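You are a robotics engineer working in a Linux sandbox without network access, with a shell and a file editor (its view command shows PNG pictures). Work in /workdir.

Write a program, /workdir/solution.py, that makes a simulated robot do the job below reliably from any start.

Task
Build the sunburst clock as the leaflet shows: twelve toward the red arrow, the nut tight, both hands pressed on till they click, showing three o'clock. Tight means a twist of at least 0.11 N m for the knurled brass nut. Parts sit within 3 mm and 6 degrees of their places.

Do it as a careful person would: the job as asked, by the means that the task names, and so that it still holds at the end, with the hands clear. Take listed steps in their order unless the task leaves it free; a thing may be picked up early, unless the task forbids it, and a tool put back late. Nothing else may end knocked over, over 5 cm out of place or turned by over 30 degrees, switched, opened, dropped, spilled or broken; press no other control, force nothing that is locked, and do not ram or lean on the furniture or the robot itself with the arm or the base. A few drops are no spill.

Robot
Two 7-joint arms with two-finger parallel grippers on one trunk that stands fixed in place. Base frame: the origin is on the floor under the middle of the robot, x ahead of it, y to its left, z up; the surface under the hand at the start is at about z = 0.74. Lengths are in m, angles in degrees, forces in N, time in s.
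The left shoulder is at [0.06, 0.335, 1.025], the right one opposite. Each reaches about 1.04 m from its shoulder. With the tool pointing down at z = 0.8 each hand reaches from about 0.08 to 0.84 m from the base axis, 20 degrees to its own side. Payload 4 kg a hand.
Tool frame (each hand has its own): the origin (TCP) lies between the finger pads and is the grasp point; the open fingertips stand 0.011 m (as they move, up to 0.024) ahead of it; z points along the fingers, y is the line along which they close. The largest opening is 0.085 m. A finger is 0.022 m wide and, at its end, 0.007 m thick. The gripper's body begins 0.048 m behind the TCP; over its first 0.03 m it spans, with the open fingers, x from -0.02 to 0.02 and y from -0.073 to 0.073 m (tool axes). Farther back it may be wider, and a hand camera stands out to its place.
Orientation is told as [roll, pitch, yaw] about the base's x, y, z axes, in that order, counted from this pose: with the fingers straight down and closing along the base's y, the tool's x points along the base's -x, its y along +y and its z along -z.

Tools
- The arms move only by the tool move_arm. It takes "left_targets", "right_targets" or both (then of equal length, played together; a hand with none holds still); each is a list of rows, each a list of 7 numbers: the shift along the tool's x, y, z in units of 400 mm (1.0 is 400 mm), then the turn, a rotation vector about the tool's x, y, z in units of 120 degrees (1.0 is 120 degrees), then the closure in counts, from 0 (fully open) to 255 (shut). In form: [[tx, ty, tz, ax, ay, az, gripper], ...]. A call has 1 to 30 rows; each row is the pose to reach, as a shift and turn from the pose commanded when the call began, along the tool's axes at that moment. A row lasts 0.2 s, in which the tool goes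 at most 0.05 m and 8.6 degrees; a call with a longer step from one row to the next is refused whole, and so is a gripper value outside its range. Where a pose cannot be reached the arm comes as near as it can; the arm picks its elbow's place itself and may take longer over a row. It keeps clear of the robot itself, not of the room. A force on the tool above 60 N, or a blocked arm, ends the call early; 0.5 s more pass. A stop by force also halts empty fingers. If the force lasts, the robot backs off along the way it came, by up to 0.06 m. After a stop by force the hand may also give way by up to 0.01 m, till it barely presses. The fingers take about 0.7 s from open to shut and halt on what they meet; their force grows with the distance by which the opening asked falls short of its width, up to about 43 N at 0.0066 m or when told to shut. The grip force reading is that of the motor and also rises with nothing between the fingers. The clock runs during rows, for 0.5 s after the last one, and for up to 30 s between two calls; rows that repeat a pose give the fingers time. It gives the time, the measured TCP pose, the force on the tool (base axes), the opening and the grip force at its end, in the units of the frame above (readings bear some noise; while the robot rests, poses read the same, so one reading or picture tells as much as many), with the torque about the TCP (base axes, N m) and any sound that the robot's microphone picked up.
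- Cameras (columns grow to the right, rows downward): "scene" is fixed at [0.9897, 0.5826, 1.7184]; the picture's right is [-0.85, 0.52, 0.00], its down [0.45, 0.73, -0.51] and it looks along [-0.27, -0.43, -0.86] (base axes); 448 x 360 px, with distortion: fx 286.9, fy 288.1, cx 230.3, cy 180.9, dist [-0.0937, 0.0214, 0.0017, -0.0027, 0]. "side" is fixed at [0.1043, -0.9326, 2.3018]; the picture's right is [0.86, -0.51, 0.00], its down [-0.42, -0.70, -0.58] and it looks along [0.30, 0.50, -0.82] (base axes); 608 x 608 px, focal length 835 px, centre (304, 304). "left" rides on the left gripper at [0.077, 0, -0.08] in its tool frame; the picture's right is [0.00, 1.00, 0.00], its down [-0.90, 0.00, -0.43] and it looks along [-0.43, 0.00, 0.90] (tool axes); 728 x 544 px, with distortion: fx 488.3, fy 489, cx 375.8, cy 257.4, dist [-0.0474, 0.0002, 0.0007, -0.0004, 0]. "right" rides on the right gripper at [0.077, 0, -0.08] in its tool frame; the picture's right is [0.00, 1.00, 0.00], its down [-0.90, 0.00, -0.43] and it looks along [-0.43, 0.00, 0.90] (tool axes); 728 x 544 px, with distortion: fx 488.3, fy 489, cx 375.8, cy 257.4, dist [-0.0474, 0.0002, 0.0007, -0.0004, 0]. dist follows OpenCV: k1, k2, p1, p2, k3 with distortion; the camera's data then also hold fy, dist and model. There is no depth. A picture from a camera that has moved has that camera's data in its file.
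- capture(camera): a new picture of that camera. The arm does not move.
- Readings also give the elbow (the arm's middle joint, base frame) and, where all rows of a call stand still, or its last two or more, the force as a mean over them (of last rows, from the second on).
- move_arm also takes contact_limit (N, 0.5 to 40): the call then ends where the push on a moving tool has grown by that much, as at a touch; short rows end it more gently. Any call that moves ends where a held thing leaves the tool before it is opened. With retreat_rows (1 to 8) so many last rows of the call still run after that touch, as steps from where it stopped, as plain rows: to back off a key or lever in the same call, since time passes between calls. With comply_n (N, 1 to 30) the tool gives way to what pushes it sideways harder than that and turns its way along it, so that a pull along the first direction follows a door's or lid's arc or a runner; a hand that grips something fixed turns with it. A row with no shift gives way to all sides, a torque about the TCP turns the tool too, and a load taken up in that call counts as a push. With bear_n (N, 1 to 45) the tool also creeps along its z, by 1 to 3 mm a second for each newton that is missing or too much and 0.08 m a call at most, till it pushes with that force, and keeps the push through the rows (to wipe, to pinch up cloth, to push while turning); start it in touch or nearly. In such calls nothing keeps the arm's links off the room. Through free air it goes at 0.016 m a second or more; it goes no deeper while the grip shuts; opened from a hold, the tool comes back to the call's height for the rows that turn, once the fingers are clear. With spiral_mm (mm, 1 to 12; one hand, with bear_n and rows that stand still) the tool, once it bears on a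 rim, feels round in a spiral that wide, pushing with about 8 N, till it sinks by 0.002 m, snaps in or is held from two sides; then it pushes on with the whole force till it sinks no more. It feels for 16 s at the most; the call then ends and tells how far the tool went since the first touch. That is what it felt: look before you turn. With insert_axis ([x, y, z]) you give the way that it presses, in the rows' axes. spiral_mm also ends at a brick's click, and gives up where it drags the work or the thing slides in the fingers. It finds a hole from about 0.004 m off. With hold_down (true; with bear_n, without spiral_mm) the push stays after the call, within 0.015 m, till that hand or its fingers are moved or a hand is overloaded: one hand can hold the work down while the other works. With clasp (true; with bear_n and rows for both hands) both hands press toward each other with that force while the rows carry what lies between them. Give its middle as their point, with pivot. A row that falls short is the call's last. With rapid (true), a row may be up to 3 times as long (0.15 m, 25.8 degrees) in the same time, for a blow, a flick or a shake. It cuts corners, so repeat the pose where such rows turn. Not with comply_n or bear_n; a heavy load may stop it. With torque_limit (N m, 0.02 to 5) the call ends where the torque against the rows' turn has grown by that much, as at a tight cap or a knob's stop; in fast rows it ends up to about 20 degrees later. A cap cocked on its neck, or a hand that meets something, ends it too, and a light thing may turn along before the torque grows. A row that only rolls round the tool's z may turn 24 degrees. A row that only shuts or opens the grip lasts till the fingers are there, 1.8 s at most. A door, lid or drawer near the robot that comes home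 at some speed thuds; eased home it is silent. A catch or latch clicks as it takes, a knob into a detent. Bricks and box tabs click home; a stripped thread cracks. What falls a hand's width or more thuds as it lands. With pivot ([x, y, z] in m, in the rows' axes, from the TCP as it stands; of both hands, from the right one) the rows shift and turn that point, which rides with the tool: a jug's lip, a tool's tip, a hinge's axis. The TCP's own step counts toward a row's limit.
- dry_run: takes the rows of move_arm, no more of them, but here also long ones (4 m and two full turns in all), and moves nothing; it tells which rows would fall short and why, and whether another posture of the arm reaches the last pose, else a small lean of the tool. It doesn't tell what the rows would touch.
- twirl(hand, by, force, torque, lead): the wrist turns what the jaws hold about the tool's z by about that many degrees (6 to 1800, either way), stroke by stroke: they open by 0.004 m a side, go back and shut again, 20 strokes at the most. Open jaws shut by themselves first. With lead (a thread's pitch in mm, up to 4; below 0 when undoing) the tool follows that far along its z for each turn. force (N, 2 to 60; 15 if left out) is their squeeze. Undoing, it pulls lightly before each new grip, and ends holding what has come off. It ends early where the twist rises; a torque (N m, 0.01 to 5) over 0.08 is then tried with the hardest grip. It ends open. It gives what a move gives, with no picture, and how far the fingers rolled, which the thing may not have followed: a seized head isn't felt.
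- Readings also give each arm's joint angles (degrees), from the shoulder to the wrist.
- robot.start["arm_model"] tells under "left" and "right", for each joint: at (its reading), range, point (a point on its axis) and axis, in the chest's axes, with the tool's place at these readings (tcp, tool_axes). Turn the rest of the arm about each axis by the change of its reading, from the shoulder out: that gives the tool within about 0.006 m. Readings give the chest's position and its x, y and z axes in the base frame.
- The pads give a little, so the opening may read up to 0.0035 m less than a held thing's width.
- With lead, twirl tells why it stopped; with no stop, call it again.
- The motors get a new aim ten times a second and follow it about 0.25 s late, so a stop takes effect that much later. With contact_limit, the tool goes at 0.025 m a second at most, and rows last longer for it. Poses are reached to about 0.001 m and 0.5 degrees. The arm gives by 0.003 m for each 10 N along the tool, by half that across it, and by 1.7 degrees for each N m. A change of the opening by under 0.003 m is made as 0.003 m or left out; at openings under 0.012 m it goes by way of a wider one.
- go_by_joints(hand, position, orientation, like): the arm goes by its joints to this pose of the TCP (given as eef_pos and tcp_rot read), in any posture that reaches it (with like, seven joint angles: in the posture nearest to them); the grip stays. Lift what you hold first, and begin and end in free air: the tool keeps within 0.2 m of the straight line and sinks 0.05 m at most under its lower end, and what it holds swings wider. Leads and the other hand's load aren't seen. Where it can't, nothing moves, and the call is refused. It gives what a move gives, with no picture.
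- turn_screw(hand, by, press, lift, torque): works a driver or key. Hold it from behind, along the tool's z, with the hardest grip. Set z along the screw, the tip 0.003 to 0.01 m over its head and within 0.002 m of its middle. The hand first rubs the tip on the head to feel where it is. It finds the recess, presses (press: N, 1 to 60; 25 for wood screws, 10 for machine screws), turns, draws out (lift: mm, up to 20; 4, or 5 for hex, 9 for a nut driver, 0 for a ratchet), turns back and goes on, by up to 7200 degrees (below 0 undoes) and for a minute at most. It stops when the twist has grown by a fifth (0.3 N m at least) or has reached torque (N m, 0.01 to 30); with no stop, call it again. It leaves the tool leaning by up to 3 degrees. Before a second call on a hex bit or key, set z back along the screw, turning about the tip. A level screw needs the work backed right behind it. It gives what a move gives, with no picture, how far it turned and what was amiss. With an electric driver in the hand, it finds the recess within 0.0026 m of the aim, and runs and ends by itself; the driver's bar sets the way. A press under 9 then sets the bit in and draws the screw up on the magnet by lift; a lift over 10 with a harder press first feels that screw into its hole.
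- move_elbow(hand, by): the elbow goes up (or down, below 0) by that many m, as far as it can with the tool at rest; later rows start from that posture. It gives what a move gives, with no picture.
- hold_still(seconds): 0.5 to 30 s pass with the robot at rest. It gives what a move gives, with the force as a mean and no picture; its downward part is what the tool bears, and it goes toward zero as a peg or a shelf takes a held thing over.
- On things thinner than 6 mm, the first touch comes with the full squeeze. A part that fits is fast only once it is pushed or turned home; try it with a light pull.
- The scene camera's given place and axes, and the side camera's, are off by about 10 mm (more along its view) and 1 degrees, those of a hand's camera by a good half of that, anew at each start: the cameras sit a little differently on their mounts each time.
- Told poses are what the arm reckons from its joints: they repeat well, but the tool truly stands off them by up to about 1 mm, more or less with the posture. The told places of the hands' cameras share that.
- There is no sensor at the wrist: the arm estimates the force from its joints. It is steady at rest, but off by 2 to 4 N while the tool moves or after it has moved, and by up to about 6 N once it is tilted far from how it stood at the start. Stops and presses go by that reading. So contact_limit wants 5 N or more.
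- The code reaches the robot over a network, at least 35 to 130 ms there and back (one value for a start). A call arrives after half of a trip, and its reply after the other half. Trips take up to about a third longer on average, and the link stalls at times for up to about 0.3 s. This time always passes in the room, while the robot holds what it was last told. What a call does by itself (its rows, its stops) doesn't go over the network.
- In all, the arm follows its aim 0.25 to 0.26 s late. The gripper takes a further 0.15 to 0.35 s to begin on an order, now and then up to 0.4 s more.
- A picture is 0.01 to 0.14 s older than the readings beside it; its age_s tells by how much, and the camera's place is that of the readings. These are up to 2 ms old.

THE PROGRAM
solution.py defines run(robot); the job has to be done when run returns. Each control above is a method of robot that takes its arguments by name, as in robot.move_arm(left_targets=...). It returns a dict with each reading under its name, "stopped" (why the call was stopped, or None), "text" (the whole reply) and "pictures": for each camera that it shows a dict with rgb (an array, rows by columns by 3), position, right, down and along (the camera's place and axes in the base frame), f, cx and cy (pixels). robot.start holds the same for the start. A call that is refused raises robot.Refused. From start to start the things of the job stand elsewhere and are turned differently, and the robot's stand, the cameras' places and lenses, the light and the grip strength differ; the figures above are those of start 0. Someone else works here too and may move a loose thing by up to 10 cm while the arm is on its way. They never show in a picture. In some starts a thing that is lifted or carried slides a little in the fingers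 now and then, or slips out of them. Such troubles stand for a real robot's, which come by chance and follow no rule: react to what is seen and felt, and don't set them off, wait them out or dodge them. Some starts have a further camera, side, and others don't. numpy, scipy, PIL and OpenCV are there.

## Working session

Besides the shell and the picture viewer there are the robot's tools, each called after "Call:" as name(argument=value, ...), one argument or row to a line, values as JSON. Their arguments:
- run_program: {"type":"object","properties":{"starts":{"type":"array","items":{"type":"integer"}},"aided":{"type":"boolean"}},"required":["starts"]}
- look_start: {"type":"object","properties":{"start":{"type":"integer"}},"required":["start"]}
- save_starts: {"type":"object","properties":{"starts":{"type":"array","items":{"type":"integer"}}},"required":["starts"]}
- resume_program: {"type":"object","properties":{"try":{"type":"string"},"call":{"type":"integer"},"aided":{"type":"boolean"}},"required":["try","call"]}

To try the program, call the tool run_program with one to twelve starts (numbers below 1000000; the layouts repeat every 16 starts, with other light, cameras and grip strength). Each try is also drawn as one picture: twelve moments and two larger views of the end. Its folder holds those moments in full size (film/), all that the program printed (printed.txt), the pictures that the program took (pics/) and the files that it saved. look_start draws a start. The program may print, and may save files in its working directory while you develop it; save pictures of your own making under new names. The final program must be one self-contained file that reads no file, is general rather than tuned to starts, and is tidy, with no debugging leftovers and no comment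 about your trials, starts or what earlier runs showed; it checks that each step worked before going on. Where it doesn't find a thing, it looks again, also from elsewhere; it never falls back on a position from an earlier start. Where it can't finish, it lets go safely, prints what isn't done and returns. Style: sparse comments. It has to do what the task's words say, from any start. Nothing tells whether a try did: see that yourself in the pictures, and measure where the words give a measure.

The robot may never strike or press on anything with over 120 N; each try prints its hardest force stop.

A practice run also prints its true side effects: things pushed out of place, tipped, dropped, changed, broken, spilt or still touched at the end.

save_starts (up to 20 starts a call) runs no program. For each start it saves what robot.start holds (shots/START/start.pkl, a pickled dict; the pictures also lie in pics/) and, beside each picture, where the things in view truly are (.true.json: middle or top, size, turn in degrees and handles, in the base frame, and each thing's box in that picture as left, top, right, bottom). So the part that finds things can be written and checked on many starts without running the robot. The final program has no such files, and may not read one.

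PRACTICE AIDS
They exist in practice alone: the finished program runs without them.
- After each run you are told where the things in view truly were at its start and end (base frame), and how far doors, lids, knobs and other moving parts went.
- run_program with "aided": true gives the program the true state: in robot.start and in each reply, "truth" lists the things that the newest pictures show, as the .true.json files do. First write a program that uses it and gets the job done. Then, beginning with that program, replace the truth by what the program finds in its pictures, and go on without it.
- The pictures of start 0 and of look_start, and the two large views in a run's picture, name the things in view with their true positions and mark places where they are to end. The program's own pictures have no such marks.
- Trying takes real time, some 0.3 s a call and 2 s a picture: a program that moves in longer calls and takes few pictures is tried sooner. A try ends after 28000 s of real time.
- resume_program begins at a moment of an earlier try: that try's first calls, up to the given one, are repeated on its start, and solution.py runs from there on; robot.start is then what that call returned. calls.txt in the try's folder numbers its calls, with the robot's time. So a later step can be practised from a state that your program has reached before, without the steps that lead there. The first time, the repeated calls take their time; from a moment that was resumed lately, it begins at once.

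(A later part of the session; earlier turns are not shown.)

Call:
run_program(
  starts=[208,213,219,202,206,209,220],
)

```text
start 208: the program ran to its end; ended at 814 s after 446 calls; force stops 0; side effects: none; picture: runs/050_start208/film.png
truly, at the start (base frame, m): long gold ray middle [0.709, 0.273, 0.758], turned -84.0 degrees; long gold ray middle [0.715, 0.222, 0.758], turned -84.0 degrees; long gold ray middle [0.72, 0.17, 0.758], turned -84.0 degrees; long gold ray middle [0.725, 0.118, 0.758], turned -84.0 degrees; short brown ray middle [0.598, -0.279, 0.758], turned -74.0 degrees; short brown ray middle [0.612, -0.329, 0.758], turned -74.0 degrees; short brown ray middle [0.626, -0.379, 0.758], turned -74.0 degrees; short brown ray middle [0.64, -0.429, 0.758], turned -74.0 degrees; clock dial middle [0.871, 0.425, 0.747], turned -131.0 degrees; plaited bezel middle [0.796, -0.217, 0.746], turned -55.0 degrees; knurled brass nut middle [0.507, 0.168, 0.744], turned 114.0 degrees; short red hand middle [0.518, -0.319, 0.744], turned -92.0 degrees; long black hand middle [0.575, -0.032, 0.744], turned 21.0 degrees; ray rest middle [0.617, -0.355, 0.749], turned -74.0 degrees; ray rest middle [0.715, 0.196, 0.749], turned -84.0 degrees; clock hub middle [0.695, 0.0, 0.778], turned -90.0 degrees
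truly, at the end (base frame, m): long gold ray middle [0.698, 0.099, 0.764], turned -1.0 degrees; long gold ray middle [0.696, -0.099, 0.766], turned -180.0 degrees; long gold ray middle [0.597, -0.001, 0.765], turned 92.0 degrees; long gold ray middle [0.795, -0.001, 0.766], turned -90.0 degrees; short brown ray middle [0.755, 0.058, 0.766], turned -46.0 degrees; short brown ray middle [0.637, -0.059, 0.765], turned 137.0 degrees; short brown ray middle [0.755, -0.059, 0.765], turned -135.0 degrees; short brown ray middle [0.638, 0.059, 0.767], turned 43.0 degrees; clock dial middle [0.696, 0.0, 0.784], turned -91.0 degrees; plaited bezel middle [0.697, -0.001, 0.784], turned -19.0 degrees; knurled brass nut middle [0.696, 0.0, 0.795], turned -145.0 degrees; short red hand middle [0.696, -0.014, 0.805], turned -90.0 degrees; long black hand middle [0.717, 0.0, 0.813], turned -88.0 degrees; ray rest middle [0.617, -0.355, 0.749], turned -75.0 degrees
814 The clock is built.

start 213: the program ran to its end; ended at 1154 s after 580 calls; force stops 0; side effects: none; picture: runs/050_start213/film.png
truly, at the start (base frame, m): long gold ray middle [0.642, 0.389, 0.758], turned -75.0 degrees; long gold ray middle [0.656, 0.339, 0.758], turned -75.0 degrees; long gold ray middle [0.67, 0.289, 0.758], turned -75.0 degrees; long gold ray middle [0.684, 0.239, 0.758], turned -75.0 degrees; short brown ray middle [0.595, -0.183, 0.758], turned -90.0 degrees; short brown ray middle [0.595, -0.235, 0.758], turned -90.0 degrees; short brown ray middle [0.595, -0.287, 0.758], turned -90.0 degrees; short brown ray middle [0.595, -0.339, 0.758], turned -90.0 degrees; clock dial middle [0.879, 0.293, 0.747], turned 153.0 degrees; plaited bezel middle [0.745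, -0.258, 0.746], turned 105.0 degrees; knurled brass nut middle [0.61, 0.069, 0.744], turned -97.0 degrees; short red hand middle [0.594, 0.0, 0.744], turned 62.0 degrees; long black hand middle [0.631, -0.064, 0.744], turned -69.0 degrees; ray rest middle [0.592, -0.261, 0.749], turned -90.0 degrees; ray rest middle [0.66, 0.313, 0.749], turned -75.0 degrees; clock hub middle [0.745, 0.05, 0.778], turned -90.0 degrees
truly, at the end (base frame, m): long gold ray middle [0.745, 0.148, 0.764], turned 0.0 degrees; long gold ray middle [0.646, 0.047, 0.765], turned 91.0 degrees; long gold ray middle [0.746, -0.05, 0.766], turned -180.0 degrees; long gold ray middle [0.845, 0.047, 0.766], turned -92.0 degrees; short brown ray middle [0.805, 0.107, 0.766], turned -46.0 degrees; short brown ray middle [0.806, -0.011, 0.765], turned -135.0 degrees; short brown ray middle [0.686, -0.011, 0.765], turned 137.0 degrees; short brown ray middle [0.687, 0.107, 0.767], turned 47.0 degrees; clock dial middle [0.746, 0.048, 0.784], turned -90.0 degrees; plaited bezel middle [0.746, 0.046, 0.784], turned -135.0 degrees; knurled brass nut middle [0.746, 0.049, 0.795], turned 151.0 degrees; short red hand middle [0.746, 0.036, 0.805], turned -89.0 degrees; long black hand middle [0.767, 0.049, 0.813], turned -91.0 degrees; ray rest middle [0.592, -0.257, 0.749], turned -90.0 degrees; ray rest middle [0.66, 0.313, 0.749], turned -74.0 degrees
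148 Trying again: the grip missed (long black hand)
1154 The clock is built.

start 219: the program ran to its end; ended at 782 s after 445 calls; force stops 0; side effects: none; picture: runs/050_start219/film.png
truly, at the start (base frame, m): long gold ray middle [0.623, 0.567, 0.758], turned -74.0 degrees; long gold ray middle [0.638, 0.517, 0.758], turned -74.0 degrees; long gold ray middle [0.653, 0.467, 0.758], turned -74.0 degrees; long gold ray middle [0.667, 0.417, 0.758], turned -74.0 degrees; short brown ray middle [0.614, -0.081, 0.758], turned -98.0 degrees; short brown ray middle [0.607, -0.133, 0.758], turned -98.0 degrees; short brown ray middle [0.6, -0.184, 0.758], turned -98.0 degrees; short brown ray middle [0.593, -0.236, 0.758], turned -98.0 degrees; clock dial middle [0.874, 0.335, 0.747], turned -147.0 degrees; plaited bezel middle [0.874, -0.142, 0.746], turned 70.0 degrees; knurled brass nut middle [0.583, 0.265, 0.744], turned -58.0 degrees; short red hand middle [0.686, 0.011, 0.744], turned -106.0 degrees; long black hand middle [0.758, -0.32, 0.744], turned -126.0 degrees; ray rest middle [0.601, -0.158, 0.749], turned -98.0 degrees; clock hub middle [0.745, 0.15, 0.778], turned -90.0 degrees; ray rest middle [0.643, 0.491, 0.749], turned -74.0 degrees
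truly, at the end (base frame, m): long gold ray middle [0.745, 0.248, 0.764], turned -1.0 degrees; long gold ray middle [0.844, 0.149, 0.766], turned -91.0 degrees; long gold ray middle [0.747, 0.051, 0.766], turned -179.0 degrees; long gold ray middle [0.647, 0.148, 0.765], turned 93.0 degrees; short brown ray middle [0.805, 0.091, 0.765], turned -135.0 degrees; short brown ray middle [0.803, 0.209, 0.766], turned -42.0 degrees; short brown ray middle [0.687, 0.208, 0.767], turned 42.0 degrees; short brown ray middle [0.687, 0.09, 0.765], turned 132.0 degrees; clock dial middle [0.746, 0.149, 0.784], turned -89.0 degrees; plaited bezel middle [0.745, 0.149, 0.784], turned 89.0 degrees; knurled brass nut middle [0.746, 0.149, 0.795], turned -50.0 degrees; short red hand middle [0.746, 0.136, 0.805], turned -89.0 degrees; long black hand middle [0.767, 0.149, 0.813], turned -92.0 degrees; ray rest middle [0.642, 0.489, 0.749], turned -73.0 degrees
782 The clock is built.

start 202: the program ran to its end; ended at 803 s after 461 calls; force stops 0; side effects: none; picture: runs/050_start202/film.png
truly, at the start (base frame, m): long gold ray middle [0.656, 0.345, 0.758], turned -97.0 degrees; long gold ray middle [0.649, 0.293, 0.758], turned -97.0 degrees; long gold ray middle [0.643, 0.242, 0.758], turned -97.0 degrees; long gold ray middle [0.637, 0.19, 0.758], turned -97.0 degrees; short brown ray middle [0.568, -0.275, 0.758], turned -91.0 degrees; short brown ray middle [0.568, -0.327, 0.758], turned -91.0 degrees; short brown ray middle [0.567, -0.379, 0.758], turned -91.0 degrees; short brown ray middle [0.566, -0.431, 0.758], turned -91.0 degrees; clock dial middle [0.867, 0.168, 0.747], turned 164.0 degrees; plaited bezel middle [0.743, -0.273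, 0.746], turned 9.0 degrees; knurled brass nut middle [0.816, 0.04, 0.744], turned 41.0 degrees; short red hand middle [0.613, -0.492, 0.744], turned 145.0 degrees; long black hand middle [0.585, -0.189, 0.744], turned 34.0 degrees; ray rest middle [0.565, -0.353, 0.749], turned -91.0 degrees; ray rest middle [0.644, 0.268, 0.749], turned -97.0 degrees; clock hub middle [0.695, -0.05, 0.778], turned -90.0 degrees
truly, at the end (base frame, m): long gold ray middle [0.694, 0.049, 0.764], turned 1.0 degrees; long gold ray middle [0.597, -0.05, 0.765], turned 91.0 degrees; long gold ray middle [0.697, -0.148, 0.766], turned -180.0 degrees; long gold ray middle [0.795, -0.048, 0.766], turned -87.0 degrees; short brown ray middle [0.755, 0.009, 0.766], turned -46.0 degrees; short brown ray middle [0.637, 0.008, 0.767], turned 46.0 degrees; short brown ray middle [0.637, -0.108, 0.765], turned 135.0 degrees; short brown ray middle [0.755, -0.107, 0.765], turned -134.0 degrees; clock dial middle [0.696, -0.049, 0.784], turned -88.0 degrees; plaited bezel middle [0.696, -0.049, 0.784], turned 74.0 degrees; knurled brass nut middle [0.696, -0.05, 0.795], turned 27.0 degrees; short red hand middle [0.696, -0.063, 0.805], turned -90.0 degrees; long black hand middle [0.717, -0.049, 0.813], turned -89.0 degrees; ray rest middle [0.563, -0.353, 0.749], turned -91.0 degrees; ray rest middle [0.643, 0.267, 0.749], turned -97.0 degrees
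803 The clock is built.

start 206: the program ran to its end; ended at 774 s after 443 calls; force stops 0; side effects: none; picture: runs/050_start206/film.png
truly, at the start (base frame, m): long gold ray middle [0.565, 0.329, 0.758], turned -88.0 degrees; long gold ray middle [0.567, 0.277, 0.758], turned -88.0 degrees; long gold ray middle [0.568, 0.225, 0.758], turned -88.0 degrees; long gold ray middle [0.57, 0.173, 0.758], turned -88.0 degrees; short brown ray middle [0.586, -0.261, 0.758], turned -94.0 degrees; short brown ray middle [0.582, -0.313, 0.758], turned -94.0 degrees; short brown ray middle [0.579, -0.365, 0.758], turned -94.0 degrees; short brown ray middle [0.576, -0.417, 0.758], turned -94.0 degrees; clock dial middle [0.787, 0.145, 0.747], turned -120.0 degrees; plaited bezel middle [0.771, -0.273, 0.746], turned 16.0 degrees; knurled brass nut middle [0.642, 0.106, 0.744], turned 166.0 degrees; short red hand middle [0.753, -0.513, 0.744], turned -177.0 degrees; long black hand middle [0.505, -0.338, 0.744], turned -176.0 degrees; ray rest middle [0.578, -0.339, 0.749], turned -94.0 degrees; ray rest middle [0.565, 0.251, 0.749], turned -88.0 degrees; clock hub middle [0.695, -0.05, 0.778], turned -90.0 degrees
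truly, at the end (base frame, m): long gold ray middle [0.695, 0.049, 0.764], turned 2.0 degrees; long gold ray middle [0.695, -0.149, 0.766], turned 180.0 degrees; long gold ray middle [0.597, -0.051, 0.765], turned 93.0 degrees; long gold ray middle [0.795, -0.05, 0.766], turned -91.0 degrees; short brown ray middle [0.754, 0.009, 0.766], turned -43.0 degrees; short brown ray middle [0.637, -0.109, 0.765], turned 135.0 degrees; short brown ray middle [0.755, -0.108, 0.765], turned -137.0 degrees; short brown ray middle [0.637, 0.008, 0.767], turned 45.0 degrees; clock dial middle [0.696, -0.05, 0.784], turned -90.0 degrees; plaited bezel middle [0.696, -0.05, 0.784], turned 20.0 degrees; knurled brass nut middle [0.696, -0.05, 0.795], turned 171.0 degrees; short red hand middle [0.696, -0.063, 0.805], turned -89.0 degrees; long black hand middle [0.717, -0.05, 0.813], turned -90.0 degrees; ray rest middle [0.578, -0.341, 0.749], turned -93.0 degrees; ray rest middle [0.564, 0.253, 0.749], turned -88.0 degrees
774 The clock is built.

start 209: the program ran to its end; ended at 1379 s after 722 calls; force stops 0; side effects: none; picture: runs/050_start209/film.png
truly, at the start (base frame, m): long gold ray middle [0.621, 0.472, 0.758], turned -104.0 degrees; long gold ray middle [0.608, 0.421, 0.758], turned -104.0 degrees; long gold ray middle [0.596, 0.371, 0.758], turned -104.0 degrees; long gold ray middle [0.584, 0.32, 0.758], turned -104.0 degrees; short brown ray middle [0.578, -0.143, 0.758], turned -96.0 degrees; short brown ray middle [0.573, -0.194, 0.758], turned -96.0 degrees; short brown ray middle [0.568, -0.246, 0.758], turned -96.0 degrees; short brown ray middle [0.563, -0.298, 0.758], turned -96.0 degrees; clock dial middle [0.763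, 0.253, 0.747], turned 110.0 degrees; plaited bezel middle [0.785, -0.202, 0.746], turned 49.0 degrees; knurled brass nut middle [0.581, 0.164, 0.744], turned 158.0 degrees; short red hand middle [0.663, -0.404, 0.744], turned -152.0 degrees; long black hand middle [0.531, -0.415, 0.744], turned -106.0 degrees; clock hub middle [0.695, 0.05, 0.778], turned -90.0 degrees; ray rest middle [0.568, -0.22, 0.749], turned -96.0 degrees; ray rest middle [0.6, 0.396, 0.749], turned -104.0 degrees
truly, at the end (base frame, m): long gold ray middle [0.694, 0.149, 0.764], turned 2.0 degrees; long gold ray middle [0.693, -0.049, 0.766], turned 178.0 degrees; long gold ray middle [0.596, 0.05, 0.765], turned 90.0 degrees; long gold ray middle [0.794, 0.05, 0.766], turned -88.0 degrees; short brown ray middle [0.634, 0.112, 0.766], turned 45.0 degrees; short brown ray middle [0.753, -0.01, 0.765], turned -136.0 degrees; short brown ray middle [0.635, -0.008, 0.765], turned 133.0 degrees; short brown ray middle [0.755, 0.107, 0.766], turned -49.0 degrees; clock dial middle [0.719, 0.142, 0.779], turned -160.0 degrees; plaited bezel middle [0.785, -0.202, 0.746], turned 49.0 degrees; knurled brass nut middle [0.581, 0.164, 0.744], turned 158.0 degrees; short red hand middle [0.663, -0.404, 0.744], turned -152.0 degrees; long black hand middle [0.531, -0.415, 0.744], turned -106.0 degrees; ray rest middle [0.599, 0.396, 0.749], turned -104.0 degrees; ray rest middle [0.568, -0.221, 0.749], turned -96.0 degrees
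494 Trying again: a part slipped from the fingers (dial)
646 Trying again: the fingers met something on the way down
876 Trying again: the fingers met something on the way down
1042 Trying again: the fingers met something on the way down
1201 Trying again: the fingers met something on the way down
1370 Trying again: the fingers met something on the way down
1370 Stopped: a step made no headway
1379 Not done: long gold rays: not in place; short brown rays: not in place; dial: not in place; bezel: not in place; nut: not in place; short red hand: not in place; long black hand: not in place

start 220: the program ran to its end; ended at 863 s after 462 calls; force stops 0; side effects: none; picture: runs/050_start220/film.png
truly, at the start (base frame, m): long gold ray middle [0.632, 0.383, 0.758], turned -101.0 degrees; long gold ray middle [0.622, 0.332, 0.758], turned -101.0 degrees; long gold ray middle [0.613, 0.28, 0.758], turned -101.0 degrees; long gold ray middle [0.603, 0.229, 0.758], turned -101.0 degrees; short brown ray middle [0.551, -0.223, 0.758], turned -87.0 degrees; short brown ray middle [0.554, -0.274, 0.758], turned -87.0 degrees; short brown ray middle [0.557, -0.326, 0.758], turned -87.0 degrees; short brown ray middle [0.56, -0.378, 0.758], turned -87.0 degrees; clock dial middle [0.838, 0.347, 0.747], turned 176.0 degrees; plaited bezel middle [0.749, -0.224, 0.746], turned -72.0 degrees; knurled brass nut middle [0.862, 0.456, 0.744], turned -154.0 degrees; short red hand middle [0.569, -0.017, 0.744], turned -132.0 degrees; long black hand middle [0.705, -0.056, 0.744], turned -111.0 degrees; ray rest middle [0.553, -0.301, 0.749], turned -87.0 degrees; ray rest middle [0.615, 0.306, 0.749], turned -101.0 degrees; clock hub middle [0.695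, 0.05, 0.778], turned -90.0 degrees
truly, at the end (base frame, m): long gold ray middle [0.697, 0.148, 0.764], turned -1.0 degrees; long gold ray middle [0.694, -0.049, 0.766], turned 178.0 degrees; long gold ray middle [0.597, 0.05, 0.765], turned 88.0 degrees; long gold ray middle [0.795, 0.049, 0.766], turned -91.0 degrees; short brown ray middle [0.755, 0.108, 0.766], turned -47.0 degrees; short brown ray middle [0.637, -0.009, 0.765], turned 137.0 degrees; short brown ray middle [0.754, -0.01, 0.765], turned -138.0 degrees; short brown ray middle [0.638, 0.109, 0.767], turned 44.0 degrees; clock dial middle [0.696, 0.05, 0.784], turned -89.0 degrees; plaited bezel middle [0.697, 0.05, 0.784], turned -72.0 degrees; knurled brass nut middle [0.696, 0.05, 0.795], turned 89.0 degrees; short red hand middle [0.696, 0.036, 0.805], turned -89.0 degrees; long black hand middle [0.717, 0.049, 0.813], turned -90.0 degrees; ray rest middle [0.552, -0.299, 0.749], turned -87.0 degrees; ray rest middle [0.614, 0.307, 0.749], turned -101.0 degrees
116 Trying again: the grip missed (long black hand)
862 The clock is built.
```

```bash
cd /workdir && grep -v shot runs/050_start209/log.txt | tail -75 | cut -c1-260; ls runs/050_start209/film | head -20
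```

```text
     again False [0. 0. 0.] 0.0
     again True [11.  6.  0.] -2.1
 819 take dial l c0 [734 145 740] 0/0
     again False [0. 0. 0.] 0.0
     again True [-12.   -3.1   0. ] 2.5
 830 take dial l c0 [722 142 740] 0/0
     again True [11.9 21.9  0. ] -0.4
 838 take dial l c0 [734 164 740] 0/0
     again False [0. 0. 0.] 0.0
     again True [-11.1 -24.6   0. ] -1.6
 848 take dial l c0 [723 139 740] 0/0
     again False [0. 0. 0.] 0.0
     again True [2.3 6.4 0. ] 0.3
 859 take dial l c0 [725 146 740] 0/0
     again True [-6.8 17.9  0. ] 3.0
 864 take dial l c0 [718 164 740] 0/0
     again True [15.3 -6.2  0. ] -0.8
 869 take dial l c0 [734 157 740] 0/0
     again True [-2.9  1.7  0. ] -0.5
      876 stopped in row 4 (left hand): the force on the tool changed by as much as was asked; the commanded pose now li []
Trying again: the fingers met something on the way down
     hub [695.   48.5] -0.1 0:-2.0 180:-2.9 -90:-2.0 -135:-1.4 -45:-1.8 135:3.4
     stock long rest[600 396 740] short rest[ 567 -221  740] dial[730 144 740] bezel[ 785 -203  740] nut[581 164 740] red[ 675 -398  740] black[ 511 -410  740] lacking ['long', 'short']
     stock long rest[599 396 740] short rest[ 568 -220  740] dial[730 144 740] bezel[ 786 -203  740] nut[581 163 740] red[ 675 -398  740] black[ 511 -409  740] lacking ['long', 'short']
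     stock long rest[599 396 740] short rest[ 568 -220  740] dial[718 129 740] bezel[ 785 -203  740] nut[581 163 740] red[ 675 -398  740] black[ 511 -409  740] lacking ['long', 'short']
 975 take dial l c7 [718 129 740] 0/0
     again False [0. 0. 0.] 0.0
     again True [11.2 16.8  0. ] -1.7
1014 take dial l c0 [729 146 740] 0/0
     again True [-9.2 14.3  0. ] 4.4
1019 take dial l c0 [720 160 740] 0/0
     again True [ 7.3 -2.8  0. ] 1.5
1023 take dial l c0 [727 157 740] 0/0
     again True [-12.2  -1.8   0. ] -4.9
1028 take dial l c0 [715 155 740] 0/0
     again True [7.3 2.2 0. ] 2.0
1032 take dial l c0 [722 158 740] 0/0
     again True [-5.1 -2.   0. ] -0.4
      1042 stopped in row 4 (left hand): the force on the tool changed by as much as was asked; the commanded pose now li []
Trying again: the fingers met something on the way down
     hub [695.   48.3] 0.2 0:-1.8 180:-2.9 -90:-2.1 -135:-1.8 -45:-1.8 135:3.4
     stock long rest[600 397 740] short rest[ 568 -221  740] dial[725 146 740] bezel[ 785 -203  740] nut[581 164 740] red[ 675 -398  740] black[ 511 -409  740] lacking ['long', 'short']
     stock long rest[599 396 740] short rest[ 568 -221  740] dial[725 146 740] bezel[ 785 -203  740] nut[581 163 740] red[ 675 -397  740] black[ 510 -409  740] lacking ['long', 'short']
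     stock long rest[599 396 740] short rest[ 568 -221  740] dial[712 130 740] bezel[ 786 -203  740] nut[581 163 740] red[ 675 -397  740] black[ 510 -409  740] lacking ['long', 'short']
1142 take dial l c3 [712 130 740] 0/0
     again False [0. 0. 0.] 0.0
     again True [12.  16.9  0. ] 5.2
1184 take dial l c0 [725 147 740] 0/0
     again True [-3.3 14.9  0. ] 5.0
1189 take dial l c0 [721 162 740] 0/0
     again True [-10.1  -5.2   0. ] -5.4
1194 take dial l c0 [711 157 740] 0/0
     again True [3.3 0.9 0. ] 1.2
      1201 stopped in row 5 (left hand): the force on the tool changed by as much as was asked; the commanded pose now li []
Trying again: the fingers met something on the way down
     hub [695.3  48.5] -0.1 0:-2.0 180:-2.8 -90:-1.9 -135:-1.5 -45:-1.8 135:3.3
     stock long rest[600 396 740] short rest[ 568 -221  740] dial[721 143 740] bezel[ 785 -202  740] nut[580 164 740] red[ 675 -398  740] black[ 511 -409  740] lacking ['long', 'short']
     stock long rest[599 396 740] short rest[ 568 -221  740] dial[721 143 740] bezel[ 786 -202  740] nut[581 163 740] red[ 675 -398  740] black[ 510 -409  740] lacking ['long', 'short']
     stock long rest[599 396 740] short rest[ 568 -221  740] dial[708 128 740] bezel[ 785 -203  740] nut[581 163 740] red[ 675 -398  740] black[ 510 -409  740] lacking ['long', 'short']
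1304 put_aside dial
1304 take dial l c56 [708 128 740] 0/0
     again True [ 8.5 -8.9  0. ] 4.5
1342 put_aside dial
1342 take dial l c62 [717 119 740] 0/0
     again False [0. 0. 0.] 0.0
     again True [ 5.6 25.9  0. ] -2.3
1358 take dial l c0 [722 145 740] 0/0
     again True [ 5.6 11.9  0. ] 4.6
1363 take dial l c0 [728 157 740] 0/0
     again True [-3.6 -2.8  0. ] 0.7
      1370 stopped in row 4 (left hand): the force on the tool changed by as much as was asked; the commanded pose now li []
Trying again: the fingers met something on the way down
Stopped: a step made no headway
Not done: long gold rays: not in place; short brown rays: not in place; dial: not in place; bezel: not in place; nut: not in place; short red hand: not in place; long black hand: not in place
peak MB 323
00_0s.png
01_39s.png
02_98s.png
03_137s.png
04_193s.png
05_310s.png
06_429s.png
07_682s.png
08_816s.png
09_962s.png
10_1196s.png
11_1379s.png
```

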